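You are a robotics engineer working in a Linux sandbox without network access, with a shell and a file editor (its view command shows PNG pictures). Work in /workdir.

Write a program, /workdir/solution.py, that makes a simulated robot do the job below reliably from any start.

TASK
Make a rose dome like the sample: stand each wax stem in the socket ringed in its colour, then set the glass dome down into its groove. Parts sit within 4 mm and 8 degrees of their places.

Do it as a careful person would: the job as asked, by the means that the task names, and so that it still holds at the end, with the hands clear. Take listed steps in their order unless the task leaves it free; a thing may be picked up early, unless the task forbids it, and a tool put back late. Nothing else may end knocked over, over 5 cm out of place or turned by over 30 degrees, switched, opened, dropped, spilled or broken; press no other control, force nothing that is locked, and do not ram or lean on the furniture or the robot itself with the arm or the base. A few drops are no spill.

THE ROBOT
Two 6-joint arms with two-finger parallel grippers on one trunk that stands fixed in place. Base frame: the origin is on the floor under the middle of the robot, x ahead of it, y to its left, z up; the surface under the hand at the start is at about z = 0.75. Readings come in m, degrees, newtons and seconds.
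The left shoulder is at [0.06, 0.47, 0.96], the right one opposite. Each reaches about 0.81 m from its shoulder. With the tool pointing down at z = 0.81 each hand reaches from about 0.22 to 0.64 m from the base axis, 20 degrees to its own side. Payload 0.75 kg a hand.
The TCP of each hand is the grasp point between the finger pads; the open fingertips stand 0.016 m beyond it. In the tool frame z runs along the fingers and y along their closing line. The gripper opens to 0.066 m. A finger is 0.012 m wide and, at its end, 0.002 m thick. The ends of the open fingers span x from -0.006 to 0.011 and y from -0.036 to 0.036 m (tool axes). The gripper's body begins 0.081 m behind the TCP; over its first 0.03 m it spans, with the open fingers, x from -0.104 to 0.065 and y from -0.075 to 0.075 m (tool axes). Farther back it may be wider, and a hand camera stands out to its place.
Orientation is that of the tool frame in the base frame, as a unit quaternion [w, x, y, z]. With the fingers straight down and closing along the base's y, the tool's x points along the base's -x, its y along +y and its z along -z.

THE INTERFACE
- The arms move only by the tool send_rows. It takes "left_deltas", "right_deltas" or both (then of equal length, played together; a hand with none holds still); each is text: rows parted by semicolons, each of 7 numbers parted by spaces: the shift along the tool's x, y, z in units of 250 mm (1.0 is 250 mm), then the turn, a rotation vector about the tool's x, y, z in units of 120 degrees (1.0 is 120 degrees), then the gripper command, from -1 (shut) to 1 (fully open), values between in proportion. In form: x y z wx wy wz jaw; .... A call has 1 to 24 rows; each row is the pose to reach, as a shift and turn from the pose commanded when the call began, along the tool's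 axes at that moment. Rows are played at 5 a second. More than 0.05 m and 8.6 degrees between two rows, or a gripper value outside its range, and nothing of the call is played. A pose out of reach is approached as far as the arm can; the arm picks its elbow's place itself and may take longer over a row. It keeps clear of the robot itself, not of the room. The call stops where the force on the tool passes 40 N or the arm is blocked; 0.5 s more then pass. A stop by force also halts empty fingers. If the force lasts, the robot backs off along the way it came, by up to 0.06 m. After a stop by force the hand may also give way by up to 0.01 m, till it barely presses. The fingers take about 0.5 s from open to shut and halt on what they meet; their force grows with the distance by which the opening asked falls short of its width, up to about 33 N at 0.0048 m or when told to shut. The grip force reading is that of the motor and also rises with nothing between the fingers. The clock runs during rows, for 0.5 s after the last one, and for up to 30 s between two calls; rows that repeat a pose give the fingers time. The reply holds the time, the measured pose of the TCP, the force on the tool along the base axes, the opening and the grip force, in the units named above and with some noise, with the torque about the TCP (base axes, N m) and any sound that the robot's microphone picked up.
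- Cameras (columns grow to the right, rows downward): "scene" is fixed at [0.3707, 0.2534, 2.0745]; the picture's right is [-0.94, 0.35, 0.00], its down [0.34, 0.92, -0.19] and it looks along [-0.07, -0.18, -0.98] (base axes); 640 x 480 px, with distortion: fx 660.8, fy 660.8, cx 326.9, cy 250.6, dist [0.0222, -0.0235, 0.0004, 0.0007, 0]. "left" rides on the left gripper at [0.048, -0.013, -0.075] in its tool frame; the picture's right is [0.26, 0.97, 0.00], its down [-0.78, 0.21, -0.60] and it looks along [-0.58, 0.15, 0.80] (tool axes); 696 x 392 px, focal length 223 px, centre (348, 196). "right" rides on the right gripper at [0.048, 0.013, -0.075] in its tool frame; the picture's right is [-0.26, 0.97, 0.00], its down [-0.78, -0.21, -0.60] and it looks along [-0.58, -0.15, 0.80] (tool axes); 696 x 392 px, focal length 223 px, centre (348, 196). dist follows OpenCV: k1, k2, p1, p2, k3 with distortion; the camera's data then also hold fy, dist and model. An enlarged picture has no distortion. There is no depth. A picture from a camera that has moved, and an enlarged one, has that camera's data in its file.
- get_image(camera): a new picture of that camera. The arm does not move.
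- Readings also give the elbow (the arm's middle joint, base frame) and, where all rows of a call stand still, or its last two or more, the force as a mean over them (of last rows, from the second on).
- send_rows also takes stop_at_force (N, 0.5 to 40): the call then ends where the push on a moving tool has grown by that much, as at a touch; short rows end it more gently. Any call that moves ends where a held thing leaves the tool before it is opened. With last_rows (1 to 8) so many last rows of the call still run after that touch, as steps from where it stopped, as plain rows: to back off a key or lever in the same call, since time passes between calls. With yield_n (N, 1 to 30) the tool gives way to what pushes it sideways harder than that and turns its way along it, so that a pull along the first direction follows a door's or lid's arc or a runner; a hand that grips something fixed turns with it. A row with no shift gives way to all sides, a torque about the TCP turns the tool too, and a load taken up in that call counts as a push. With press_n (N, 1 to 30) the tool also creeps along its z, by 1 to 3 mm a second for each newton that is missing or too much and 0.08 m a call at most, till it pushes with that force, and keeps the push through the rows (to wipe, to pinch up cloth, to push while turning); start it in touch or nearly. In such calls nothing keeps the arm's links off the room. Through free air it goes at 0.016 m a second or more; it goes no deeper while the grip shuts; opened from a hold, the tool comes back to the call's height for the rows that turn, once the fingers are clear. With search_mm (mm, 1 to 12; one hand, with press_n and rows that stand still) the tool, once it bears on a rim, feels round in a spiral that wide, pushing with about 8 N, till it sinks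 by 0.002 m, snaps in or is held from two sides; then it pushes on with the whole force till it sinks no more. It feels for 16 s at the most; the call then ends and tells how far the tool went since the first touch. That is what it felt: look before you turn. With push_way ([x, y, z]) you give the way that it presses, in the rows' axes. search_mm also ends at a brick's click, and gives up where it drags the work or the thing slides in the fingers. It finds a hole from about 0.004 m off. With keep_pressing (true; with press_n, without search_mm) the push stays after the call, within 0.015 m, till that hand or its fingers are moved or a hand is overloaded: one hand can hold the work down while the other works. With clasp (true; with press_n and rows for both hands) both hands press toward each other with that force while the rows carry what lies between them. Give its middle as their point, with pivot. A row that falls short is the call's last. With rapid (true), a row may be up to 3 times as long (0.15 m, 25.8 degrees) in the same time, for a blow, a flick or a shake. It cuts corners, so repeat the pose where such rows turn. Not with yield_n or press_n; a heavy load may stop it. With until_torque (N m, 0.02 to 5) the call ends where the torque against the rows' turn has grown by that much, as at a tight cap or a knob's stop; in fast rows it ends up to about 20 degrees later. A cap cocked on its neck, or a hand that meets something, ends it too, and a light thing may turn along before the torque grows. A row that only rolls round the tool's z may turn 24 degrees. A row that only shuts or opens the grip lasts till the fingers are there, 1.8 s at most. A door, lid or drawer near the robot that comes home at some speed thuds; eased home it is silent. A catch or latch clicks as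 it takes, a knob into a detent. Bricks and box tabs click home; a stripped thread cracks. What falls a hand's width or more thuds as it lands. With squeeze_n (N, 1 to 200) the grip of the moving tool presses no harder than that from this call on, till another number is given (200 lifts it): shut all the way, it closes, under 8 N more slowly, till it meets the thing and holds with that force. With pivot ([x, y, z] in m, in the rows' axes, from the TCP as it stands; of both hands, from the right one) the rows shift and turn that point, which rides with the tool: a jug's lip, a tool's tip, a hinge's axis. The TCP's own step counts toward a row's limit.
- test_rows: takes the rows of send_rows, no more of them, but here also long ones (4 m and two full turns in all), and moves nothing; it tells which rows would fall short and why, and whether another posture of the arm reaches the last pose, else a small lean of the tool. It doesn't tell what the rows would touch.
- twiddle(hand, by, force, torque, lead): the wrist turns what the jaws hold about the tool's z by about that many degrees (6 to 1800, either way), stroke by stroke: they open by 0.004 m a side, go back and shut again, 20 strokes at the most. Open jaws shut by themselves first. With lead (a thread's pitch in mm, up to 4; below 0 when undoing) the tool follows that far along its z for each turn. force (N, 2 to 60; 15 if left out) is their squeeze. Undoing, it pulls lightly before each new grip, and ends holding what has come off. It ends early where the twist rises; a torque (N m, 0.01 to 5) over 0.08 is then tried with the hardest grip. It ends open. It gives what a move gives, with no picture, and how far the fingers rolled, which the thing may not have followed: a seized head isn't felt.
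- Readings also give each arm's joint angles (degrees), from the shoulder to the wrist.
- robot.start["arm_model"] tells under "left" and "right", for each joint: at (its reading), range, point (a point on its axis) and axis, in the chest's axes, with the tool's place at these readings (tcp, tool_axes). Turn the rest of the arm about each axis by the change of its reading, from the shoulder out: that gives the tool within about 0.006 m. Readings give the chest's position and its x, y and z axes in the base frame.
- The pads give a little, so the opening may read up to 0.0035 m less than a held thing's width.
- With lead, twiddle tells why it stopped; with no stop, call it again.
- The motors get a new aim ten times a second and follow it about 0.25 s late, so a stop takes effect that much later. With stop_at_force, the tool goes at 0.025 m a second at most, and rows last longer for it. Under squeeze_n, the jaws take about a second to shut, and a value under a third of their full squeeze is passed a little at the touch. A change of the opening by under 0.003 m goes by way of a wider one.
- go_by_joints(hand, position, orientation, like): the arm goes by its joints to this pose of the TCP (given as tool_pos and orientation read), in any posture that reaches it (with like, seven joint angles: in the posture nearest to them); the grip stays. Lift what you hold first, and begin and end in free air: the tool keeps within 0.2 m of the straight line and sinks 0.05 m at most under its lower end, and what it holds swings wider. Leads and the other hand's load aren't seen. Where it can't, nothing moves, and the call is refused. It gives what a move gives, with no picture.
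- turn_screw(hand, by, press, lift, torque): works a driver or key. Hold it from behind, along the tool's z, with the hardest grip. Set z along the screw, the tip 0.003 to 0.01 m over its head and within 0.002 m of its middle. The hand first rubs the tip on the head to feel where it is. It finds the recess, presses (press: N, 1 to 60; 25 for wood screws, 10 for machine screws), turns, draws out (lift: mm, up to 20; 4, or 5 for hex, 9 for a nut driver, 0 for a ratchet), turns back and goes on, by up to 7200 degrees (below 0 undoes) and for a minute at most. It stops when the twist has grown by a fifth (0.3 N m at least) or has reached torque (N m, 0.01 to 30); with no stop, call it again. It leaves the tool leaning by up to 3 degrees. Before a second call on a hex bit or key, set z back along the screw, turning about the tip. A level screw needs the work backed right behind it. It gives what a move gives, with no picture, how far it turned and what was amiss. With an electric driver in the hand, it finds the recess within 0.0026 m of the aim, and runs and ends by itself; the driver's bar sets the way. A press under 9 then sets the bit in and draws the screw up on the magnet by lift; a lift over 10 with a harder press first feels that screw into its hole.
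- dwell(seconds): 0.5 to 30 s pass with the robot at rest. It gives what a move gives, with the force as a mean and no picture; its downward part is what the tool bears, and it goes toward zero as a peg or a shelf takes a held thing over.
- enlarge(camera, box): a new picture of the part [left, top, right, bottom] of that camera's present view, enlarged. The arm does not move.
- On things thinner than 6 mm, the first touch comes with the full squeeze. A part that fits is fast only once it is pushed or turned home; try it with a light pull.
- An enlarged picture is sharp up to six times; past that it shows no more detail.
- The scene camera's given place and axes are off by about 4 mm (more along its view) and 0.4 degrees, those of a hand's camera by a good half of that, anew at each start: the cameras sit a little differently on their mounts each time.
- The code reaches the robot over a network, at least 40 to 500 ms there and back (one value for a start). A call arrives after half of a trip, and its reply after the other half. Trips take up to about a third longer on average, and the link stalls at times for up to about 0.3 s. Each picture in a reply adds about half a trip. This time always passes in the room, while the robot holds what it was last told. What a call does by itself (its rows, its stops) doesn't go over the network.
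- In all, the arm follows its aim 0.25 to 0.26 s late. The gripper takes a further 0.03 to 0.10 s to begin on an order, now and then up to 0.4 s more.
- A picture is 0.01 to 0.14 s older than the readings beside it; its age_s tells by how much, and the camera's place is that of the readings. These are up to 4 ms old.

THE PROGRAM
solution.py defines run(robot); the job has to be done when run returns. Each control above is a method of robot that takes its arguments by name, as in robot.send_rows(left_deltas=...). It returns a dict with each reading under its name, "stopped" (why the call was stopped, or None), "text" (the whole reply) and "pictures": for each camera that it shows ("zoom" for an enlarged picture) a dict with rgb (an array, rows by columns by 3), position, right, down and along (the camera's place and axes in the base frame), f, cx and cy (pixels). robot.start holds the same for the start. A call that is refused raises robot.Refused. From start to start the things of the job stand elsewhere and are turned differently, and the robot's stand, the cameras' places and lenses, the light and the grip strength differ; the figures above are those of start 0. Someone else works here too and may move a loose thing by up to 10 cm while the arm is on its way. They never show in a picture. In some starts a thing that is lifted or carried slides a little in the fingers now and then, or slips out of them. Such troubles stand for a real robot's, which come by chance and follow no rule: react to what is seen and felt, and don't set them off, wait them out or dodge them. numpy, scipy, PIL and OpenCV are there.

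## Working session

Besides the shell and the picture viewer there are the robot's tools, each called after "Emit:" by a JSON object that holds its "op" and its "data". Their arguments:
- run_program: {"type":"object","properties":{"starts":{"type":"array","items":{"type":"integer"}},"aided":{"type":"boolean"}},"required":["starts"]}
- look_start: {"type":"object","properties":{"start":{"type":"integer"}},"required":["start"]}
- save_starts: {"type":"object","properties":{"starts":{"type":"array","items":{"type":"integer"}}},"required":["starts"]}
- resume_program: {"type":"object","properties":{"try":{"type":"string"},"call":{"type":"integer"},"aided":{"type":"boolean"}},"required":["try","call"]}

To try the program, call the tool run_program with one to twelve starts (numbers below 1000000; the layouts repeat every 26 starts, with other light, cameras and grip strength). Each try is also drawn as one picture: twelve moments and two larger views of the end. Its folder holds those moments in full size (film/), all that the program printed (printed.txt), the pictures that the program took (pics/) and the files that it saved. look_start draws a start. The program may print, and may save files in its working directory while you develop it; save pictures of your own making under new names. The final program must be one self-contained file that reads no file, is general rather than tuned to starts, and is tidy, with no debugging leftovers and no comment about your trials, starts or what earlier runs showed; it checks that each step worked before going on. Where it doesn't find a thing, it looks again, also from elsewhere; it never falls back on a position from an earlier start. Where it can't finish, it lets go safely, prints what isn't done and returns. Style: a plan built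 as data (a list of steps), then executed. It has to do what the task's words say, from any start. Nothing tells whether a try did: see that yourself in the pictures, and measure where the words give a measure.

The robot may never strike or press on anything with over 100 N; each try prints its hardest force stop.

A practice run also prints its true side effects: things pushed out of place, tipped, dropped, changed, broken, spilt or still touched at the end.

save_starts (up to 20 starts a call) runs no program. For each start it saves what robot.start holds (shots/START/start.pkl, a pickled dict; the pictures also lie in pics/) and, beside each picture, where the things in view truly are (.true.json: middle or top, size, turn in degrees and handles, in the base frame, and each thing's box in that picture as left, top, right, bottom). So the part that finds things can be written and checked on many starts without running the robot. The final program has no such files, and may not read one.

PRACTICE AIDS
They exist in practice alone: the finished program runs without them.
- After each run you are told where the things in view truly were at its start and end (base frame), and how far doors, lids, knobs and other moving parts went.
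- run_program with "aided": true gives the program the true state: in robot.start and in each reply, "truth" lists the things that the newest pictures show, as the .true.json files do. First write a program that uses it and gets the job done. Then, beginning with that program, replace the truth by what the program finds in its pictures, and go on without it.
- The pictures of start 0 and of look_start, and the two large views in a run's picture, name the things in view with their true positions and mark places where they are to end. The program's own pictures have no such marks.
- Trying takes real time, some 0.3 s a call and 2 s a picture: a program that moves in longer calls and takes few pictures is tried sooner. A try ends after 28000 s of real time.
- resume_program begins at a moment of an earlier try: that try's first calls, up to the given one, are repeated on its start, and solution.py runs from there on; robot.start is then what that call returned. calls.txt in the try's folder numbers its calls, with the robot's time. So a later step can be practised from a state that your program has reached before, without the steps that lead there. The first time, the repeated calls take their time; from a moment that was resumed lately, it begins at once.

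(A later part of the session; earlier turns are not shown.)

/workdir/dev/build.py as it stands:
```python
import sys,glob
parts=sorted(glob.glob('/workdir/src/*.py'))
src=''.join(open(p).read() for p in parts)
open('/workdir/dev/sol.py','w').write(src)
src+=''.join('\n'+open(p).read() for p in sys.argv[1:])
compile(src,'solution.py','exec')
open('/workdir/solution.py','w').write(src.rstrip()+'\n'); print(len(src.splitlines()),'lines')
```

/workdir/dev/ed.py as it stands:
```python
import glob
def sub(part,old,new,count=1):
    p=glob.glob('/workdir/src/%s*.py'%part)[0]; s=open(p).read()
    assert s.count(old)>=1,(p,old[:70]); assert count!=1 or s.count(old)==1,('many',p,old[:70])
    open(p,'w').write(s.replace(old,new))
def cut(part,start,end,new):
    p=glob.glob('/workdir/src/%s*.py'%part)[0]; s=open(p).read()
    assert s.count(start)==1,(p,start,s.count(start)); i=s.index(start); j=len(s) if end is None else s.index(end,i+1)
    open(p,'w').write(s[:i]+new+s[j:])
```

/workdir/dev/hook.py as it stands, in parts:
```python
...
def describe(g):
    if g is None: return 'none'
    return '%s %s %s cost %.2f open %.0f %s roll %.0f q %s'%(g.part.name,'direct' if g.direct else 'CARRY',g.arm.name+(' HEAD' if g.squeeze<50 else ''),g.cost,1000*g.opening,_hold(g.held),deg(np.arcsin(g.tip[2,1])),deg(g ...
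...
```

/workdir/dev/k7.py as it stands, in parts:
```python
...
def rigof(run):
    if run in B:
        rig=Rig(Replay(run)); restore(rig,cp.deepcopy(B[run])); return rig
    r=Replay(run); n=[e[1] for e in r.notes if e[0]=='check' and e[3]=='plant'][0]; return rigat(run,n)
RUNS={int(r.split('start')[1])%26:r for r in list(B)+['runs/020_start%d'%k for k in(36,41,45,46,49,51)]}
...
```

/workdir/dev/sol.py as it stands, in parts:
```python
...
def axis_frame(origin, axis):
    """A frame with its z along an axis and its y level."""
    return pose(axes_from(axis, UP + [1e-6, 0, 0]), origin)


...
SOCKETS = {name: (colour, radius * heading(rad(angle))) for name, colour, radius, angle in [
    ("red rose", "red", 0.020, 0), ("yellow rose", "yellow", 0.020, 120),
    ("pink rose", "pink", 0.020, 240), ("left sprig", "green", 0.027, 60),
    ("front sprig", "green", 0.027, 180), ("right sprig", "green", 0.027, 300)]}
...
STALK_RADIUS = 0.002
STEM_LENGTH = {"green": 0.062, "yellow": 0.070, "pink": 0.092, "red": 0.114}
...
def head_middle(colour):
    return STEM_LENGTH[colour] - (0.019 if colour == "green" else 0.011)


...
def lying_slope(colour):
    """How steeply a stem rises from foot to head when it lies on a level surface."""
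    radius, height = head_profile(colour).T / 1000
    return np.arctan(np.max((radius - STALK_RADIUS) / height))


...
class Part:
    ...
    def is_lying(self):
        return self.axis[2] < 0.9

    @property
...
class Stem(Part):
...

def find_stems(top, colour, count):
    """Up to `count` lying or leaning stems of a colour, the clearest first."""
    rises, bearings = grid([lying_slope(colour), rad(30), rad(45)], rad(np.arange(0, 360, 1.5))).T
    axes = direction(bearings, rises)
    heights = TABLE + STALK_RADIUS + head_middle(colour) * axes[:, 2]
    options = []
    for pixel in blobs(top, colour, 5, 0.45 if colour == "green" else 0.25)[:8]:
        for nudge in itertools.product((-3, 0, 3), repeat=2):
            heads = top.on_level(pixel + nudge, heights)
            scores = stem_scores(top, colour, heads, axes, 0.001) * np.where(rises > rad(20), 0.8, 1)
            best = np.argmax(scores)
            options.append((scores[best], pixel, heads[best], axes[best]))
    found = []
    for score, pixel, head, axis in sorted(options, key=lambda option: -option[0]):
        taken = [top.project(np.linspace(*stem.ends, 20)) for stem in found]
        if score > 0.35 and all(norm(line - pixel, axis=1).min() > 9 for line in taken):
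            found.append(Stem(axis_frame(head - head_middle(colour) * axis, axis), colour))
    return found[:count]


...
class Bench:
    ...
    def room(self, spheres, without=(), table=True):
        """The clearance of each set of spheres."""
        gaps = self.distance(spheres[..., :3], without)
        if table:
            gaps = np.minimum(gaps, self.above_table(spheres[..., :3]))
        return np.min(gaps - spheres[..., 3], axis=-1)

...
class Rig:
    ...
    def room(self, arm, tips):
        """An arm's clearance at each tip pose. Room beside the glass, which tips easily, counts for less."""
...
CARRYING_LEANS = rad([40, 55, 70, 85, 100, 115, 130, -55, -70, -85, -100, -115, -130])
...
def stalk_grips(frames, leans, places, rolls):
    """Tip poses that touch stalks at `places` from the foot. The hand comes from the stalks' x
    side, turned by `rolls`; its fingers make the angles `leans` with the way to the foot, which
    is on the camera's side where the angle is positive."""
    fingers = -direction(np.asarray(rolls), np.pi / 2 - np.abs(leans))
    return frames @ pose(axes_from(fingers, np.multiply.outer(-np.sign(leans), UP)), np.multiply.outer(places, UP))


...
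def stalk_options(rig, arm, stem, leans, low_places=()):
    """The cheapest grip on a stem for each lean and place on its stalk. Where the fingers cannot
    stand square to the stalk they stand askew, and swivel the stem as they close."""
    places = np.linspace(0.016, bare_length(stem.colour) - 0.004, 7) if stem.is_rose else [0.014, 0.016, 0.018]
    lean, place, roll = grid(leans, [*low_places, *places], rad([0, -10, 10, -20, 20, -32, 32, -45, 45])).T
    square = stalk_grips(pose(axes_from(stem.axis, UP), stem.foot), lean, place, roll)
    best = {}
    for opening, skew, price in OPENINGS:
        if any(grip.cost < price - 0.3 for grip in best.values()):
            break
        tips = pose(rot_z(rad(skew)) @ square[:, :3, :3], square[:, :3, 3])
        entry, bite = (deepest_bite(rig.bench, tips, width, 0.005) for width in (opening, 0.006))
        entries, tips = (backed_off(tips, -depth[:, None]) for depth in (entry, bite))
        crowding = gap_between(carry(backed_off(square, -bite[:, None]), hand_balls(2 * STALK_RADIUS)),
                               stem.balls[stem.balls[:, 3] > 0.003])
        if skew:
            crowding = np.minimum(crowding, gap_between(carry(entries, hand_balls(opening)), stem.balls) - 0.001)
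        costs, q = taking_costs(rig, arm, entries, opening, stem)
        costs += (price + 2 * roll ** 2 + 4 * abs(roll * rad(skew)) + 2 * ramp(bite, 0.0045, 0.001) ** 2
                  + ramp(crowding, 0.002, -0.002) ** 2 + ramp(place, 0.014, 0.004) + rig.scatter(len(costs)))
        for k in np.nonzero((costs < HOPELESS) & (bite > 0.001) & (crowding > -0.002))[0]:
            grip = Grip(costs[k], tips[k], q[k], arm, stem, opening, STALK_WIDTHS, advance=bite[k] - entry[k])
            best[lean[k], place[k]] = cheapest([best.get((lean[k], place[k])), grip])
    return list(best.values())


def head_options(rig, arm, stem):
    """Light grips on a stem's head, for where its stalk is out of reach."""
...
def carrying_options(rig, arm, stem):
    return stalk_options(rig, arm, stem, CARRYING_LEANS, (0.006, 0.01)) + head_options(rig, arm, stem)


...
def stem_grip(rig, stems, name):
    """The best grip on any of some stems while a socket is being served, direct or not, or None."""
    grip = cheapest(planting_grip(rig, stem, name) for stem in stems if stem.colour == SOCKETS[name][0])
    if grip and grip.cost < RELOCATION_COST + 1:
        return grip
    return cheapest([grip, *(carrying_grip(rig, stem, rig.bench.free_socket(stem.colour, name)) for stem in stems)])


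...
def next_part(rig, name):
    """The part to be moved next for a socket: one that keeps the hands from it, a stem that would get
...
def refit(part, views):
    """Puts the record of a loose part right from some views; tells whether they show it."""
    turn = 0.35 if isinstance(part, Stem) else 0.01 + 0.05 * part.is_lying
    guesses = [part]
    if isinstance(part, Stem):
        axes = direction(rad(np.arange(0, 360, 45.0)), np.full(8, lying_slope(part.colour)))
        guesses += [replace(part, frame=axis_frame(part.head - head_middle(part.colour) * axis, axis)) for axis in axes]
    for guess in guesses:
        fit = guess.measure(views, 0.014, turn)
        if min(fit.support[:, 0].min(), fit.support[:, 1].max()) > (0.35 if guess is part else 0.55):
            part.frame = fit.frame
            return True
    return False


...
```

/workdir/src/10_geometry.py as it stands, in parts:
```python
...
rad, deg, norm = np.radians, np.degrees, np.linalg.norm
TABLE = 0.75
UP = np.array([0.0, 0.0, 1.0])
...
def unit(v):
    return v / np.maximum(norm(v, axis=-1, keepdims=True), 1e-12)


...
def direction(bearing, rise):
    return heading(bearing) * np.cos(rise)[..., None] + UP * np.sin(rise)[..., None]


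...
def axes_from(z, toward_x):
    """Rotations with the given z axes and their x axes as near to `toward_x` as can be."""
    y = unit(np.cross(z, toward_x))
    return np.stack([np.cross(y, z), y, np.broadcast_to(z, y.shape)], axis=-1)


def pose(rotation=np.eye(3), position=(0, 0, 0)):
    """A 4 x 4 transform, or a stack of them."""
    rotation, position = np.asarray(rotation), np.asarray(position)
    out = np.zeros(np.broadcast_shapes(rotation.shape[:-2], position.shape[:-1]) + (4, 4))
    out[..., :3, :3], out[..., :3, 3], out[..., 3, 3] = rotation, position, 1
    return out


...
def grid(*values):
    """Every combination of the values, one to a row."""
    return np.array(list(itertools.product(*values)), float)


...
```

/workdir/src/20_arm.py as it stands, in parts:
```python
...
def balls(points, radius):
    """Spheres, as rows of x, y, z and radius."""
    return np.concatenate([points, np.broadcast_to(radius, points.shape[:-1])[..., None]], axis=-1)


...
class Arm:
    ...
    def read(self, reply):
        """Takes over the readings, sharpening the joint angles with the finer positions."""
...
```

```bash
cd /workdir; cp -r src /tmp/src_bak7; python3 - <<'E'
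exec(open('dev/ed.py').read())
sub('40','''        return self.axis[2] < 0.9
''','''        return abs(self.axis[2]) < 0.9
''')
cut('50','def find_stems','    options = []','''def find_stems(top, colour, count):
    """Up to `count` stems of a colour that lie, lean or stand on their heads, the clearest first."""
    rises, bearings = np.vstack([grid([lying_slope(colour), rad(30), rad(45)], rad(np.arange(0, 360, 1.5))),
                                 *[rad([-90, 0])] * (colour != "green")]).T
    axes = direction(bearings, rises)
    heights = TABLE + np.maximum(-STEM_LENGTH[colour] * axes[:, 2], STALK_RADIUS) + head_middle(colour) * axes[:, 2]
''')
sub('80','''        axes = direction(rad(np.arange(0, 360, 45.0)), np.full(8, lying_slope(part.colour)))
        guesses += [replace(part, frame=axis_frame(part.head - head_middle(part.colour) * axis, axis)) for axis in axes]
''','''        rises, bearings = grid([lying_slope(part.colour), rad(-30), rad(50)], rad(np.arange(0, 360, 45))).T
        guesses += [replace(part, frame=axis_frame(part.head - head_middle(part.colour) * axis, axis))
                    for axis in (-UP, *direction(bearings, rises))]
''')
sub('70','''    lean, place, roll = grid(leans, [*low_places, *places], rad([0, -10, 10, -20, 20, -32, 32, -45, 45])).T
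    square = stalk_grips(pose(axes_from(stem.axis, UP), stem.foot), lean, place, roll)
''','''    rolls = [0, -10, 10, -20, 20, -32, 32, -45, 45] if stem.is_lying else np.arange(0, 360, 15)
    lean, place, roll = grid(leans, [*low_places, *places], rad(rolls)).T
    square, cant = stalk_grips(axis_frame(stem.foot, stem.axis), lean, place, roll), roll * stem.is_lying
''')
sub('70','''price + 2 * roll ** 2 + 4 * abs(roll * rad(skew))''','''price + 2 * cant ** 2 + 4 * abs(cant * rad(skew))''')
sub('70','''    return stalk_options(rig, arm, stem, CARRYING_LEANS, (0.006, 0.01)) + head_options(rig, arm, stem)
''','''    options = stalk_options(rig, arm, stem, CARRYING_LEANS, (0.006, 0.01))
    return options + head_options(rig, arm, stem) if stem.is_lying else options
''')
E
cat > dev/k8.py <<'E'
# head-down roses at random places: is there a grip?
__name__='x'
exec(open('/workdir/dev/k7.py').read())
for k in map(int,sys.argv[1:]):
    rnd=np.random.default_rng(k)
    for rep in range(3):
        rig=rigof(RUNS[k]); b=rig.bench; rig.setbacks=1
        colour=['yellow','yellow','pink'][rep]; name=colour+' rose'
        b.planted=set(SOCKETS)-{name,'yellow rose'}; b.loose=[]
        while True:
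            p=np.array([b.edge+rnd.uniform(.03,.3),b.plinth[1,3]+rnd.uniform(-.35,.35),TABLE+STEM_LENGTH[colour]])
            s=Stem(axis_frame(p,unit(-UP+.01*rnd.normal(size=3))),colour)
            if b.room(s.balls[None],table=False)[0]>.003: break
        b.loose=[s]; t=time.time()
        part=next_part(rig,name)
        g=stem_grip(rig,[s],name)
        print(k,1000*(p-b.plinth[:3,3])[:2],part.name,describe(g),'%.0fs'%(time.time()-t),flush=True)
E
export OMP_NUM_THREADS=1; (python3 dev/k8.py 0 1 2 3 4 5 > /tmp/o1 2>&1 &  python3 dev/k8.py 6 7 8 9 10 11 > /tmp/o2 2>&1; wait); cat /tmp/o1 /tmp/o2
```

```text
0 [111.  75.] yellow stem yellow stem CARRY left cost 3.51 open 16 lean -115 place 31.8 bite 5.0 y 0.0 roll 0 q [  23   51   79   93   48 -123] 41s
0 [-128. -263.] yellow stem yellow stem CARRY right cost 6.67 open 16 lean 130 place 22.3 bite 5.0 y 0.0 roll 0 q [ 49  39  90 -17  98 -18] 35s
0 [-32. 348.] pink stem pink stem CARRY left cost 6.09 open 16 lean 130 place 22.8 bite 5.0 y 0.0 roll -1 q [ 30  50  64 -12 112 -19] 10s
1 [  2. 315.] yellow stem yellow stem CARRY left cost 3.40 open 16 lean -115 place 19.2 bite 5.0 y 0.0 roll -0 q [  -3   26  133   83   65 -151] 8s
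1 [-105.   86.] yellow stem yellow stem CARRY left cost 3.58 open 16 lean 130 place 28.7 bite 5.0 y 0.0 roll 0 q [ 50  20 130 114  28  40] 12s
1 [-125.   20.] pink stem pink stem CARRY right cost 2.74 open 16 lean 115 place 16.0 bite 5.0 y 0.0 roll -1 q [ 47  29 118 102  52  37] 11s
2 [  60. -218.] dome none 56s
2 [  15. -245.] dome none 52s
2 [ 35. 327.] pink stem pink stem CARRY left cost 4.64 open 16 lean -100 place 16.0 bite 5.0 y 0.0 roll -0 q [  4  29 142  -9 -70  -1] 8s
3 [ 121. -151.] dome yellow stem CARRY right cost 6.20 open 16 lean -115 place 22.3 bite 5.0 y 0.0 roll 0 q [  11   51   76   68   77 -124] 60s
3 [-136.  331.] yellow stem yellow stem CARRY left cost 2.59 open 16 lean -100 place 16.0 bite 5.0 y 0.0 roll 0 q [  12   46   99   30  109 -161] 8s
3 [  33. -141.] pink stem pink stem CARRY right cost 3.01 open 16 lean -115 place 29.7 bite 5.0 y 0.0 roll 1 q [  16   52   72   57   94 -128] 19s
4 [119.   8.] yellow stem yellow stem CARRY left cost 3.07 open 16 lean 130 place 16.0 bite 5.0 y 0.0 roll -1 q [ 29  52  62  55  34 103] 15s
4 [108. -16.] yellow stem yellow stem CARRY left cost 3.37 open 16 lean -115 place 16.0 bite 5.0 y 0.0 roll 0 q [  27   57   61   82   42 -105] 22s
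4 [-36. 328.] pink stem pink stem CARRY left cost 5.04 open 16 lean -100 place 29.7 bite 5.0 y 0.0 roll 0 q [ -3  33 151 -34 -85  -2] 10s
5 [ 82. 216.] yellow stem yellow stem CARRY left cost 2.63 open 16 lean 130 place 22.3 bite 5.0 y 0.0 roll 0 q [  5  32 104  65  59  59] 7s
5 [ 93. -75.] dome yellow stem CARRY right cost 7.71 open 16 lean 130 place 10.0 bite 5.0 y 0.0 roll -1 q [27 61 43 52 83 80] 90s
5 [ 100. -191.] pink stem pink stem CARRY right cost 2.99 open 16 lean 130 place 29.7 bite 5.0 y 0.0 roll -0 q [15 43 79 55 70 67] 31s
6 [-133.  335.] yellow stem yellow stem CARRY left cost 3.11 open 16 lean 130 place 16.0 bite 5.0 y 0.0 roll 0 q [ 10  23 121  30  77  25] 12s
6 [-85.  -2.] yellow stem yellow stem CARRY left cost 3.51 open 16 lean -115 place 16.0 bite 5.0 y 0.0 roll 0 q [  50   33  114  116   41 -148] 44s
6 [  99. -252.] dome none 60s
7 [ 100. -346.] yellow stem yellow stem CARRY right cost 6.32 open 16 lean -100 place 16.0 bite 5.0 y 0.0 roll -1 q [ -14   54   82   63   98 -140] 34s
7 [ 13. 347.] yellow stem yellow stem CARRY left cost 3.24 open 16 lean 130 place 16.0 bite 5.0 y 0.0 roll 1 q [  6   8 150 121  34  23] 9s
7 [ -78. -238.] dome pink stem CARRY right cost 4.25 open 16 lean -115 place 16.0 bite 5.0 y 0.0 roll -0 q [ 75  28 117 -56  82 148] 60s
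8 [-52. 341.] yellow stem yellow stem CARRY left cost 2.91 open 16 lean -115 place 25.5 bite 5.0 y 0.0 roll 0 q [ 45  25 135  89 -62 -22] 7s
8 [ -75. -170.] yellow stem yellow stem CARRY left cost 3.27 open 16 lean -100 place 16.0 bite 5.0 y 0.0 roll 1 q [ 59  51  86   4 -38  -1] 21s
8 [ -26. -171.] pink stem pink stem CARRY right cost 3.26 open 16 lean -115 place 22.8 bite 5.0 y 0.0 roll -0 q [  59   32  111 -103   53  135] 19s
9 [  99. -149.] dome none 58s
9 [111. 252.] yellow stem yellow stem CARRY left cost 3.44 open 16 lean -115 place 19.2 bite 5.0 y 0.0 roll -0 q [   8   40  100  103   44 -137] 7s
9 [  76. -129.] dome none 64s
10 [ 123. -205.] dome yellow stem CARRY right cost 7.96 open 16 lean 130 place 25.5 bite 5.0 y 0.0 roll 0 q [ 48  55  58 -48  89 -57] 49s
10 [  88. -113.] yellow stem yellow stem CARRY right cost 6.93 open 16 lean -115 place 16.0 bite 5.0 y 0.0 roll 0 q [  17   53   70   62   81 -121] 43s
10 [ 117. -249.] dome pink stem CARRY right cost 6.33 open 16 lean 130 place 22.8 bite 5.0 y 0.0 roll 1 q [ 42  60  44 -43 106 -54] 9s
11 [-100.   -1.] yellow stem yellow stem CARRY left cost 2.83 open 16 lean -115 place 31.8 bite 5.0 y 0.0 roll 0 q [ 45  35 114  -6 -34   4] 19s
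11 [ 116. -301.] yellow stem none 26s
11 [ 78. 119.] pink stem pink stem CARRY left cost 3.40 open 16 lean -115 place 16.0 bite 5.0 y 0.0 roll -0 q [  13   46   79   91   48 -117] 14s
```

```bash
cd /workdir; python3 dev/build.py dev/hook.py
```

```text
2385 lines
```

Emit:
{"op": "run_program", "data": {"starts": [100,101,108,109,110,112,113,114,115,116,117,118], "aided": true}}

```text
start 100: the program ran to its end; ended at 1178 s after 790 calls; force stops 0; side effects: none; picture: runs/027_start100/film.png
truly, at the start (base frame, m): yellow wax rose stem middle [0.325, 0.342, 0.759], turned 80.0 degrees; pink wax rose stem middle [0.531, 0.113, 0.759], turned -16.0 degrees; red wax rose stem middle [0.266, 0.2, 0.759], turned -158.0 degrees; green leaf sprig middle [0.27, 0.018, 0.756], turned -2.0 degrees; green leaf sprig middle [0.483, 0.328, 0.756], turned -107.0 degrees; green leaf sprig middle [0.332, -0.119, 0.756], turned -149.0 degrees; glass dome middle [0.488, -0.176, 0.833], turned -97.0 degrees; drying block middle [0.36, 0.175, 0.762], turned -90.0 degrees; walnut plinth middle [0.395, -0.02, 0.764], turned -90.0 degrees; warming plate middle [0.688, 0.263, 0.804], turned -88.0 degrees; finished sample middle [0.389, -0.365, 0.838], turned -90.0 degrees; grey petal veiner middle [0.704, 0.485, 0.764], turned -83.0 degrees
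truly, at the end (base frame, m): yellow wax rose stem middle [0.388, -0.007, 0.795], turned 18.0 degrees; pink wax rose stem middle [0.388, -0.04, 0.806], turned 79.0 degrees; red wax rose stem middle [0.419, -0.023, 0.817], turned 63.0 degrees; green leaf sprig middle [0.41, -0.049, 0.791], turned -110.0 degrees; green leaf sprig middle [0.411, 0.001, 0.791], turned 64.0 degrees; green leaf sprig middle [0.371, -0.025, 0.791], turned -61.0 degrees; glass dome middle [0.397, -0.024, 0.843], turned -97.0 degrees; finished sample middle [0.389, -0.365, 0.838], turned -90.0 degrees
truly, parts that move: fan button slides from 0 (shut) to 2 (open) mm: -0 at the start, -0 to -0 on the way, -0 at the end; fan rotor turns from 0 (shut) to 360 (open) degrees: 0 at the start, 0 to 0 on the way, 0 at the end; dial turns from 0 (shut) to 355 (open) degrees: 0 at the start, 0 to 0 on the way, 0 at the end; wick case lid turns from 0 (shut) to 125 (open) degrees: -0 at the start, -0 to -0 on the way, -0 at the end; sprung tweezer leaf turns from 0 (shut) to 6 (open) degrees: -0 at the start, -0 to -0 on the way, -0 at the end
Setback while trying to stand the pink rose in its socket: the pink stem is not to be seen in the fingers.
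Setback while trying to stand the yellow rose in its socket: it does not show in its socket from here.
The rose dome is finished.
real 1850 s, cpu 294 s

start 101: the program ran to its end; ended at 1081 s after 745 calls; force stops 0; side effects: none; picture: runs/027_start101/film.png
truly, at the start (base frame, m): yellow wax rose stem middle [0.52, 0.179, 0.773], turned 113.0 degrees; pink wax rose stem middle [0.581, 0.111, 0.759], turned -48.0 degrees; red wax rose stem middle [0.545, 0.321, 0.759], turned 131.0 degrees; green leaf sprig middle [0.344, 0.057, 0.756], turned 13.0 degrees; green leaf sprig middle [0.341, 0.156, 0.758], turned 30.0 degrees; green leaf sprig middle [0.638, 0.031, 0.756], turned -132.0 degrees; glass dome middle [0.543, -0.217, 0.833], turned -125.0 degrees; walnut plinth middle [0.495, -0.02, 0.764], turned -90.0 degrees; drying block middle [0.459, 0.143, 0.762], turned -90.0 degrees; finished sample middle [0.489, -0.365, 0.838], turned -90.0 degrees; warming plate cord middle [0.699, -0.24, 0.757]
truly, at the end (base frame, m): yellow wax rose stem middle [0.485, -0.004, 0.795], turned -171.0 degrees; pink wax rose stem middle [0.485, -0.037, 0.806], turned 57.0 degrees; red wax rose stem middle [0.515, -0.019, 0.817], turned 109.0 degrees; green leaf sprig middle [0.511, 0.0, 0.791], turned -66.0 degrees; green leaf sprig middle [0.508, -0.046, 0.791], turned -121.0 degrees; green leaf sprig middle [0.47, -0.019, 0.791], turned 34.0 degrees; glass dome middle [0.495, -0.02, 0.843], turned -124.0 degrees
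truly, parts that move: fan button slides from 0 (shut) to 2 (open) mm: -0 at the start, -0 to -0 on the way, -0 at the end; fan rotor turns from 0 (shut) to 360 (open) degrees: 0 at the start, 0 to 0 on the way, 0 at the end; dial turns from 0 (shut) to 355 (open) degrees: 0 at the start, 0 to 0 on the way, 0 at the end; top drawer unit drawer slides from 0 (shut) to 535 (open) mm: 0 at the start, 0 to 0 on the way, 0 at the end; sprung tweezer leaf turns from 0 (shut) to 6 (open) degrees: -0 at the start, -0 to -0 on the way, -0 at the end; hot plate knob turns from 0 (shut) to 240 (open) degrees: 0 at the start, 0 to 0 on the way, 0 at the end; wick case lid turns from 0 (shut) to 125 (open) degrees: -0 at the start, -0 to -0 on the way, -0 at the end
The rose dome is finished.
real 1718 s, cpu 252 s

start 108: the program ran to its end; ended at 1389 s after 825 calls; force stops 0; side effects: none; picture: runs/027_start108/film.png
truly, at the start (base frame, m): yellow wax rose stem middle [0.388, 0.029, 0.759], turned -78.0 degrees; pink wax rose stem middle [0.636, 0.133, 0.759], turned -24.0 degrees; red wax rose stem middle [0.589, -0.098, 0.759], turned 39.0 degrees; green leaf sprig middle [0.491, 0.112, 0.756], turned 105.0 degrees; green leaf sprig middle [0.605, 0.273, 0.756], turned -124.0 degrees; green leaf sprig middle [0.455, 0.374, 0.756], turned -11.0 degrees; glass dome middle [0.433, -0.171, 0.833], turned -41.0 degrees; drying block middle [0.46, 0.225, 0.762], turned -90.0 degrees; finished sample middle [0.489, -0.315, 0.838], turned -90.0 degrees; walnut plinth middle [0.495, 0.03, 0.764], turned -90.0 degrees; warming plate cord middle [0.699, -0.19, 0.757]
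truly, at the end (base frame, m): yellow wax rose stem middle [0.485, 0.048, 0.795], turned 17.0 degrees; pink wax rose stem middle [0.484, 0.016, 0.806], turned 107.0 degrees; red wax rose stem middle [0.516, 0.031, 0.817], turned 17.0 degrees; green leaf sprig middle [0.508, 0.053, 0.791], turned -81.0 degrees; green leaf sprig middle [0.468, 0.03, 0.791], turned -88.0 degrees; green leaf sprig middle [0.508, 0.006, 0.791], turned -75.0 degrees; glass dome middle [0.494, 0.032, 0.843], turned -41.0 degrees
truly, parts that move: fan button slides from 0 (shut) to 2 (open) mm: -0 at the start, -0 to -0 on the way, -0 at the end; fan rotor turns from 0 (shut) to 360 (open) degrees: 0 at the start, 0 to 0 on the way, 0 at the end; dial turns from 0 (shut) to 355 (open) degrees: 0 at the start, 0 to 0 on the way, 0 at the end; sprung tweezer leaf turns from 0 (shut) to 6 (open) degrees: -0 at the start, -0 to -0 on the way, -0 at the end; top drawer unit drawer slides from 0 (shut) to 535 (open) mm: 0 at the start, 0 to 0 on the way, 0 at the end; wick case lid turns from 0 (shut) to 125 (open) degrees: -0 at the start, -0 to -0 on the way, -0 at the end; hot plate knob turns from 0 (shut) to 240 (open) degrees: 0 at the start, 0 to 0 on the way, 0 at the end
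Setback while trying to stand the front sprig in its socket: the green stem has shifted in the fingers.
Setback while trying to stand the yellow rose in its socket: it does not show in its socket from here.
The rose dome is finished.
real 1958 s, cpu 296 s

start 109: the program ran to its end; ended at 1426 s after 898 calls; force stops 0; side effects: none; picture: runs/027_start109/film.png
truly, at the start (base frame, m): yellow wax rose stem middle [0.412, 0.384, 0.759], turned -104.0 degrees; pink wax rose stem middle [0.508, 0.342, 0.759], turned 65.0 degrees; red wax rose stem middle [0.498, 0.206, 0.759], turned -143.0 degrees; green leaf sprig middle [0.331, 0.109, 0.756], turned 83.0 degrees; green leaf sprig middle [0.236, 0.169, 0.753], turned -20.0 degrees; green leaf sprig middle [0.295, -0.01, 0.756], turned -72.0 degrees; glass dome middle [0.398, -0.145, 0.833], turned 23.0 degrees; walnut plinth middle [0.395, 0.03, 0.764], turned -90.0 degrees; finished sample middle [0.389, -0.315, 0.838], turned -90.0 degrees; drying block middle [0.36, 0.225, 0.762], turned -90.0 degrees; warming plate cord middle [0.599, -0.19, 0.757]; warming plate middle [0.688, 0.313, 0.804], turned -88.0 degrees
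truly, at the end (base frame, m): yellow wax rose stem middle [0.386, 0.046, 0.795], turned 17.0 degrees; pink wax rose stem middle [0.386, 0.01, 0.806], turned 122.0 degrees; red wax rose stem middle [0.417, 0.031, 0.817], turned 81.0 degrees; green leaf sprig middle [0.407, 0.052, 0.791], turned -178.0 degrees; green leaf sprig middle [0.409, 0.004, 0.791], turned -77.0 degrees; green leaf sprig middle [0.37, 0.029, 0.791], turned -19.0 degrees; glass dome middle [0.396, 0.029, 0.843], turned 24.0 degrees
truly, parts that move: fan rotor turns from 0 (shut) to 360 (open) degrees: 0 at the start, 0 to 0 on the way, 0 at the end; dial turns from 0 (shut) to 355 (open) degrees: 0 at the start, 0 to 0 on the way, 0 at the end; wick case lid turns from 0 (shut) to 125 (open) degrees: -0 at the start, -0 to -0 on the way, -0 at the end; fan button slides from 0 (shut) to 2 (open) mm: -0 at the start, -0 to -0 on the way, -0 at the end; sprung tweezer leaf turns from 0 (shut) to 6 (open) degrees: -0 at the start, -0 to -0 on the way, -0 at the end; hot plate knob turns from 0 (shut) to 240 (open) degrees: 0 at the start, 0 to 0 on the way, 0 at the end
Setback while trying to stand the pink rose in its socket: the pink stem has shifted in the fingers.
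Setback while trying to stand the pink rose in its socket: the pink stem is not to be seen in the fingers.
The rose dome is finished.
real 2117 s, cpu 317 s

start 110: the program ran to its end; ended at 1122 s after 741 calls; force stops 0; side effects: none; picture: runs/027_start110/film.png
truly, at the start (base frame, m): yellow wax rose stem middle [0.245, 0.211, 0.759], turned 159.0 degrees; pink wax rose stem middle [0.279, 0.345, 0.759], turned 102.0 degrees; red wax rose stem middle [0.516, 0.163, 0.759], turned -80.0 degrees; green leaf sprig middle [0.454, 0.29, 0.756], turned 5.0 degrees; green leaf sprig middle [0.382, 0.313, 0.756], turned -72.0 degrees; green leaf sprig middle [0.551, 0.066, 0.756], turned -103.0 degrees; glass dome middle [0.374, -0.187, 0.833], turned -94.0 degrees; walnut plinth middle [0.395, -0.02, 0.764], turned -90.0 degrees; drying block middle [0.36, 0.175, 0.762], turned -90.0 degrees; finished sample middle [0.389, -0.365, 0.838], turned -90.0 degrees; warming plate cord middle [0.599, -0.24, 0.757]; warming plate middle [0.688, 0.263, 0.804], turned -88.0 degrees; blue hand fan middle [0.725, 0.047, 0.768], turned -74.0 degrees
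truly, at the end (base frame, m): yellow wax rose stem middle [0.385, -0.003, 0.795], turned 15.0 degrees; pink wax rose stem middle [0.385, -0.037, 0.806], turned 49.0 degrees; red wax rose stem middle [0.414, -0.02, 0.817], turned 89.0 degrees; green leaf sprig middle [0.411, -0.044, 0.791], turned 18.0 degrees; green leaf sprig middle [0.407, 0.002, 0.791], turned -178.0 degrees; green leaf sprig middle [0.368, -0.023, 0.791], turned -127.0 degrees; glass dome middle [0.396, -0.021, 0.843], turned -94.0 degrees; finished sample middle [0.389, -0.365, 0.838], turned -90.0 degrees
truly, parts that move: fan rotor turns from 0 (shut) to 360 (open) degrees: 0 at the start, 0 to 0 on the way, 0 at the end; dial turns from 0 (shut) to 355 (open) degrees: 0 at the start, 0 to 0 on the way, 0 at the end; fan button slides from 0 (shut) to 2 (open) mm: -0 at the start, -0 to -0 on the way, -0 at the end; wick case lid turns from 0 (shut) to 125 (open) degrees: -0 at the start, -0 to -0 on the way, -0 at the end; sprung tweezer leaf turns from 0 (shut) to 6 (open) degrees: -0 at the start, -0 to -0 on the way, -0 at the end; ring clamp screw turns from 0 (shut) to 360 (open) degrees: 0 at the start, 0 to 0 on the way, 0 at the end
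Setback while trying to stand the red rose in its socket: the red stem has shifted in the fingers.
The rose dome is finished.
real 1749 s, cpu 241 s

start 112: the program ran to its end; ended at 1988 s after 1300 calls; force stops 0; side effects: none; picture: runs/027_start112/film.png
truly, at the start (base frame, m): yellow wax rose stem middle [0.594, 0.206, 0.759], turned -125.0 degrees; pink wax rose stem middle [0.401, 0.069, 0.759], turned 4.0 degrees; red wax rose stem middle [0.34, 0.266, 0.754], turned 89.0 degrees; green leaf sprig middle [0.465, 0.4, 0.756], turned -128.0 degrees; green leaf sprig middle [0.608, -0.033, 0.756], turned -154.0 degrees; green leaf sprig middle [0.373, -0.053, 0.756], turned 173.0 degrees; glass dome middle [0.533, -0.17, 0.833], turned 166.0 degrees; drying block middle [0.46, 0.225, 0.762], turned -90.0 degrees; walnut plinth middle [0.495, 0.03, 0.764], turned -90.0 degrees
truly, at the end (base frame, m): yellow wax rose stem middle [0.486, 0.046, 0.795], turned 38.0 degrees; pink wax rose stem middle [0.487, 0.011, 0.806], turned 38.0 degrees; red wax rose stem middle [0.517, 0.031, 0.817], turned 85.0 degrees; green leaf sprig middle [0.509, 0.051, 0.791], turned -82.0 degrees; green leaf sprig middle [0.469, 0.032, 0.791], turned 72.0 degrees; green leaf sprig middle [0.51, 0.008, 0.791], turned 52.0 degrees; glass dome middle [0.4, -0.475, 0.833], turned 146.0 degrees
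truly, parts that move: fan rotor turns from 0 (shut) to 360 (open) degrees: 0 at the start, 0 to 0 on the way, 0 at the end; dial turns from 0 (shut) to 355 (open) degrees: 0 at the start, 0 to 0 on the way, 0 at the end; fan button slides from 0 (shut) to 2 (open) mm: -0 at the start, -0 to -0 on the way, -0 at the end; top drawer unit drawer slides from 0 (shut) to 535 (open) mm: 0 at the start, 0 to 0 on the way, 0 at the end; hot plate knob turns from 0 (shut) to 240 (open) degrees: 0 at the start, 0 to 0 on the way, 0 at the end; sprung tweezer leaf turns from 0 (shut) to 6 (open) degrees: -0 at the start, -0 to -0 on the way, -0 at the end; wick case lid turns from 0 (shut) to 125 (open) degrees: -0 at the start, -0 to -0 on the way, -0 at the end
Setback while trying to stand the left sprig in its socket: the green stem has shifted in the fingers.
Setback while trying to set the dome down into its groove: neither hand can carry the dome.
Setback while trying to set the dome down into its groove: neither hand can carry the dome.
Setback while trying to set the dome down into its groove: neither hand can carry the dome.
Setback while trying to set the dome down into its groove: neither hand can carry the dome.
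Setback while trying to set the dome down into its groove: neither hand can carry the dome.
Setback while trying to set the dome down into its groove: neither hand can carry the dome.
Not done: set the dome down into its groove.
real 2492 s, cpu 416 s

start 113: the program ran to its end; ended at 1304 s after 720 calls; force stops 0; side effects: none; picture: runs/027_start113/film.png
truly, at the start (base frame, m): yellow wax rose stem middle [0.358, 0.263, 0.759], turned -174.0 degrees; pink wax rose stem middle [0.38, 0.178, 0.759], turned -19.0 degrees; red wax rose stem middle [0.356, 0.093, 0.757], turned 57.0 degrees; green leaf sprig middle [0.657, 0.254, 0.756], turned -161.0 degrees; green leaf sprig middle [0.568, 0.341, 0.756], turned -100.0 degrees; green leaf sprig middle [0.569, 0.135, 0.756], turned 53.0 degrees; glass dome middle [0.521, -0.199, 0.833], turned 129.0 degrees; walnut plinth middle [0.495, -0.02, 0.764], turned -90.0 degrees; drying block middle [0.46, 0.175, 0.762], turned -90.0 degrees; finished sample middle [0.489, -0.365, 0.838], turned -90.0 degrees
truly, at the end (base frame, m): yellow wax rose stem middle [0.485, -0.005, 0.795], turned 8.0 degrees; pink wax rose stem middle [0.488, -0.038, 0.806], turned 42.0 degrees; red wax rose stem middle [0.518, -0.021, 0.817], turned 40.0 degrees; green leaf sprig middle [0.51, -0.043, 0.791], turned 94.0 degrees; green leaf sprig middle [0.471, -0.024, 0.791], turned -50.0 degrees; green leaf sprig middle [0.511, 0.003, 0.791], turned 43.0 degrees; glass dome middle [0.497, -0.022, 0.843], turned 129.0 degrees
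truly, parts that move: fan button slides from 0 (shut) to 2 (open) mm: -0 at the start, -0 to -0 on the way, -0 at the end; fan rotor turns from 0 (shut) to 360 (open) degrees: 0 at the start, 0 to 0 on the way, 0 at the end; dial turns from 0 (shut) to 355 (open) degrees: 0 at the start, 0 to 0 on the way, 0 at the end; hot plate knob turns from 0 (shut) to 240 (open) degrees: 0 at the start, 0 to 0 on the way, 0 at the end; sprung tweezer leaf turns from 0 (shut) to 6 (open) degrees: -0 at the start, -0 to -0 on the way, -0 at the end; top drawer unit drawer slides from 0 (shut) to 535 (open) mm: 0 at the start, 0 to 0 on the way, 0 at the end
The rose dome is finished.
real 1733 s, cpu 208 s

start 114: the program ran to its end; ended at 1065 s after 752 calls; force stops 0; side effects: none; picture: runs/027_start114/film.png
truly, at the start (base frame, m): yellow wax rose stem middle [0.456, 0.313, 0.759], turned -30.0 degrees; pink wax rose stem middle [0.259, 0.107, 0.758], turned -61.0 degrees; red wax rose stem middle [0.241, 0.242, 0.755], turned 119.0 degrees; green leaf sprig middle [0.306, 0.304, 0.756], turned -27.0 degrees; green leaf sprig middle [0.445, 0.226, 0.756], turned 161.0 degrees; green leaf sprig middle [0.295, -0.006, 0.756], turned 63.0 degrees; glass dome middle [0.326, -0.149, 0.833], turned -169.0 degrees; walnut plinth middle [0.395, -0.02, 0.764], turned -90.0 degrees; drying block middle [0.36, 0.175, 0.762], turned -90.0 degrees; finished sample middle [0.389, -0.365, 0.838], turned -90.0 degrees
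truly, at the end (base frame, m): yellow wax rose stem middle [0.385, -0.003, 0.795], turned 16.0 degrees; pink wax rose stem middle [0.386, -0.038, 0.806], turned 40.0 degrees; red wax rose stem middle [0.416, -0.018, 0.817], turned 86.0 degrees; green leaf sprig middle [0.406, 0.003, 0.791], turned -177.0 degrees; green leaf sprig middle [0.37, -0.02, 0.791], turned 2.0 degrees; green leaf sprig middle [0.41, -0.044, 0.791], turned -22.0 degrees; glass dome middle [0.395, -0.021, 0.843], turned -169.0 degrees; finished sample middle [0.389, -0.365, 0.838], turned -90.0 degrees
truly, parts that move: fan button slides from 0 (shut) to 2 (open) mm: -0 at the start, -0 to -0 on the way, -0 at the end; fan rotor turns from 0 (shut) to 360 (open) degrees: 0 at the start, 0 to 0 on the way, 0 at the end; ring clamp screw turns from 0 (shut) to 360 (open) degrees: 0 at the start, 0 to 0 on the way, 0 at the end; sprung tweezer leaf turns from 0 (shut) to 6 (open) degrees: -0 at the start, -0 to -0 on the way, -0 at the end; dial turns from 0 (shut) to 355 (open) degrees: 0 at the start, 0 to 0 on the way, 0 at the end; wick case lid turns from 0 (shut) to 125 (open) degrees: -0 at the start, -0 to -0 on the way, -0 at the end
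Setback while trying to stand the yellow rose in its socket: it does not show in its socket from here.
The rose dome is finished.
real 1677 s, cpu 238 s

start 115: the program ran to its end; ended at 910 s after 686 calls; force stops 0; side effects: none; picture: runs/027_start115/film.png
truly, at the start (base frame, m): yellow wax rose stem middle [0.416, 0.276, 0.759], turned -123.0 degrees; pink wax rose stem middle [0.431, 0.282, 0.759], turned -20.0 degrees; red wax rose stem middle [0.503, 0.421, 0.759], turned -39.0 degrees; green leaf sprig middle [0.646, 0.162, 0.756], turned 134.0 degrees; green leaf sprig middle [0.47, -0.079, 0.756], turned -30.0 degrees; green leaf sprig middle [0.424, -0.011, 0.756], turned 49.0 degrees; glass dome middle [0.626, -0.136, 0.833], turned 100.0 degrees; drying block middle [0.51, 0.225, 0.762], turned -90.0 degrees; walnut plinth middle [0.545, 0.03, 0.764], turned -90.0 degrees; finished sample middle [0.539, -0.315, 0.838], turned -90.0 degrees
truly, at the end (base frame, m): yellow wax rose stem middle [0.533, 0.048, 0.795], turned -1.0 degrees; pink wax rose stem middle [0.532, 0.013, 0.806], turned 60.0 degrees; red wax rose stem middle [0.565, 0.032, 0.817], turned 82.0 degrees; green leaf sprig middle [0.556, 0.052, 0.791], turned -106.0 degrees; green leaf sprig middle [0.518, 0.03, 0.791], turned -29.0 degrees; green leaf sprig middle [0.558, 0.006, 0.791], turned -37.0 degrees; glass dome middle [0.543, 0.03, 0.843], turned 120.0 degrees
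truly, parts that move: fan button slides from 0 (shut) to 2 (open) mm: -0 at the start, -0 to -0 on the way, -0 at the end; fan rotor turns from 0 (shut) to 360 (open) degrees: 0 at the start, 0 to 0 on the way, 0 at the end; dial turns from 0 (shut) to 355 (open) degrees: 0 at the start, 0 to 0 on the way, 0 at the end; top drawer unit drawer slides from 0 (shut) to 535 (open) mm: 0 at the start, 0 to 0 on the way, 0 at the end
The rose dome is finished.
real 1417 s, cpu 185 s

start 116: the program ran to its end; ended at 999 s after 739 calls; force stops 0; side effects: none; picture: runs/027_start116/film.png
truly, at the start (base frame, m): yellow wax rose stem middle [0.387, 0.342, 0.759], turned -130.0 degrees; pink wax rose stem middle [0.606, 0.104, 0.759], turned 2.0 degrees; red wax rose stem middle [0.382, -0.02, 0.759], turned -175.0 degrees; green leaf sprig middle [0.36, 0.246, 0.756], turned -31.0 degrees; green leaf sprig middle [0.446, 0.405, 0.756], turned -15.0 degrees; green leaf sprig middle [0.397, 0.106, 0.756], turned -107.0 degrees; glass dome middle [0.505, -0.134, 0.833], turned -167.0 degrees; drying block middle [0.46, 0.225, 0.762], turned -90.0 degrees; walnut plinth middle [0.495, 0.03, 0.764], turned -90.0 degrees; finished sample middle [0.489, -0.315, 0.838], turned -90.0 degrees; warming plate middle [0.788, 0.313, 0.804], turned -88.0 degrees
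truly, at the end (base frame, m): yellow wax rose stem middle [0.486, 0.045, 0.795], turned 16.0 degrees; pink wax rose stem middle [0.485, 0.012, 0.806], turned 114.0 degrees; red wax rose stem middle [0.516, 0.029, 0.817], turned 109.0 degrees; green leaf sprig middle [0.468, 0.026, 0.791], turned -95.0 degrees; green leaf sprig middle [0.509, 0.05, 0.791], turned -82.0 degrees; green leaf sprig middle [0.511, 0.004, 0.791], turned -36.0 degrees; glass dome middle [0.495, 0.028, 0.843], turned -166.0 degrees
truly, parts that move: fan button slides from 0 (shut) to 2 (open) mm: -0 at the start, -0 to -0 on the way, -0 at the end; fan rotor turns from 0 (shut) to 360 (open) degrees: 0 at the start, 0 to 0 on the way, 0 at the end; sprung tweezer leaf turns from 0 (shut) to 6 (open) degrees: -0 at the start, -0 to -0 on the way, -0 at the end; dial turns from 0 (shut) to 355 (open) degrees: 0 at the start, 0 to 0 on the way, 0 at the end; top drawer unit drawer slides from 0 (shut) to 535 (open) mm: 0 at the start, 0 to 0 on the way, 0 at the end; wick case lid turns from 0 (shut) to 125 (open) degrees: -0 at the start, -0 to -0 on the way, -0 at the end
Setback while trying to stand the yellow rose in its socket: it does not show in its socket from here.
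The rose dome is finished.
real 1603 s, cpu 223 s

start 117: the program ran to its end; ended at 1413 s after 819 calls; force stops 0; side effects: none; picture: runs/027_start117/film.png
truly, at the start (base frame, m): yellow wax rose stem middle [0.26, -0.071, 0.759], turned 101.0 degrees; pink wax rose stem middle [0.497, 0.298, 0.759], turned 166.0 degrees; red wax rose stem middle [0.434, -0.125, 0.759], turned -92.0 degrees; green leaf sprig middle [0.266, 0.11, 0.756], turned 1.0 degrees; green leaf sprig middle [0.283, 0.035, 0.756], turned -100.0 degrees; green leaf sprig middle [0.483, 0.074, 0.756], turned -1.0 degrees; glass dome middle [0.508, -0.234, 0.833], turned 175.0 degrees; walnut plinth middle [0.395, -0.02, 0.764], turned -90.0 degrees; drying block middle [0.36, 0.175, 0.762], turned -90.0 degrees; finished sample middle [0.389, -0.365, 0.838], turned -90.0 degrees; warming plate cord middle [0.599, -0.24, 0.757]; fan button middle [0.704, 0.041, 0.779], slid to -0.0 (shut 0.0, open 0.002); dial middle [0.7, -0.39, 0.798], turned to 0.0 degrees (shut 0.0, open 355.0); warming plate middle [0.688, 0.263, 0.804], turned -88.0 degrees; kitchen timer middle [0.7, -0.39, 0.767], turned -90.0 degrees; warming plate plug middle [0.674, -0.558, 0.807], turned -90.0 degrees
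truly, at the end (base frame, m): yellow wax rose stem middle [0.385, -0.002, 0.795], turned 116.0 degrees; pink wax rose stem middle [0.384, -0.039, 0.806], turned -4.0 degrees; red wax rose stem middle [0.414, -0.019, 0.817], turned -115.0 degrees; green leaf sprig middle [0.406, 0.002, 0.791], turned -157.0 degrees; green leaf sprig middle [0.408, -0.041, 0.791], turned 95.0 degrees; green leaf sprig middle [0.369, -0.019, 0.791], turned 16.0 degrees; glass dome middle [0.396, -0.02, 0.843], turned 175.0 degrees; finished sample middle [0.389, -0.365, 0.838], turned -90.0 degrees
truly, parts that move: fan button slides from 0 (shut) to 2 (open) mm: -0 at the start, -0 to -0 on the way, -0 at the end; dial turns from 0 (shut) to 355 (open) degrees: 0 at the start, 0 to 0 on the way, 0 at the end; fan rotor turns from 0 (shut) to 360 (open) degrees: 0 at the start, 0 to 0 on the way, 0 at the end; top drawer unit drawer slides from 0 (shut) to 535 (open) mm: 0 at the start, 0 to 0 on the way, 0 at the end; hot plate knob turns from 0 (shut) to 240 (open) degrees: 0 at the start, 0 to 0 on the way, 0 at the end; wick case lid turns from 0 (shut) to 125 (open) degrees: -0 at the start, -0 to -0 on the way, -0 at the end
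Setback while trying to stand the yellow rose in its socket: the yellow stem has shifted in the fingers.
Setback while trying to stand the yellow rose in its socket: it does not show in its socket from here.
The rose dome is finished.
real 2219 s, cpu 384 s

start 118: the program ran to its end; ended at 956 s after 701 calls; force stops 0; side effects: none; picture: runs/027_start118/film.png
truly, at the start (base frame, m): yellow wax rose stem middle [0.372, 0.173, 0.759], turned 17.0 degrees; pink wax rose stem middle [0.438, 0.353, 0.759], turned -2.0 degrees; red wax rose stem middle [0.608, 0.114, 0.759], turned -153.0 degrees; green leaf sprig middle [0.378, -0.003, 0.756], turned -21.0 degrees; green leaf sprig middle [0.567, 0.265, 0.756], turned 145.0 degrees; green leaf sprig middle [0.349, 0.286, 0.756], turned -76.0 degrees; glass dome middle [0.448, -0.194, 0.833], turned 55.0 degrees; drying block middle [0.46, 0.175, 0.762], turned -90.0 degrees; walnut plinth middle [0.495, -0.02, 0.764], turned -90.0 degrees
truly, at the end (base frame, m): yellow wax rose stem middle [0.485, -0.004, 0.795], turned 87.0 degrees; pink wax rose stem middle [0.485, -0.037, 0.806], turned 74.0 degrees; red wax rose stem middle [0.516, -0.019, 0.817], turned 74.0 degrees; green leaf sprig middle [0.509, -0.046, 0.791], turned -87.0 degrees; green leaf sprig middle [0.51, 0.004, 0.791], turned 20.0 degrees; green leaf sprig middle [0.467, -0.022, 0.791], turned -119.0 degrees; glass dome middle [0.495, -0.02, 0.843], turned 55.0 degrees
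truly, parts that move: fan button slides from 0 (shut) to 2 (open) mm: -0 at the start, -0 to -0 on the way, -0 at the end; fan rotor turns from 0 (shut) to 360 (open) degrees: 0 at the start, 0 to 0 on the way, 0 at the end; dial turns from 0 (shut) to 355 (open) degrees: 0 at the start, 0 to 0 on the way, 0 at the end; top drawer unit drawer slides from 0 (shut) to 535 (open) mm: 0 at the start, 0 to 0 on the way, 0 at the end; sprung tweezer leaf turns from 0 (shut) to 6 (open) degrees: -0 at the start, -0 to -0 on the way, -0 at the end
Setback while trying to stand the yellow rose in its socket: it does not show in its socket from here.
The rose dome is finished.
real 1488 s, cpu 211 s
```

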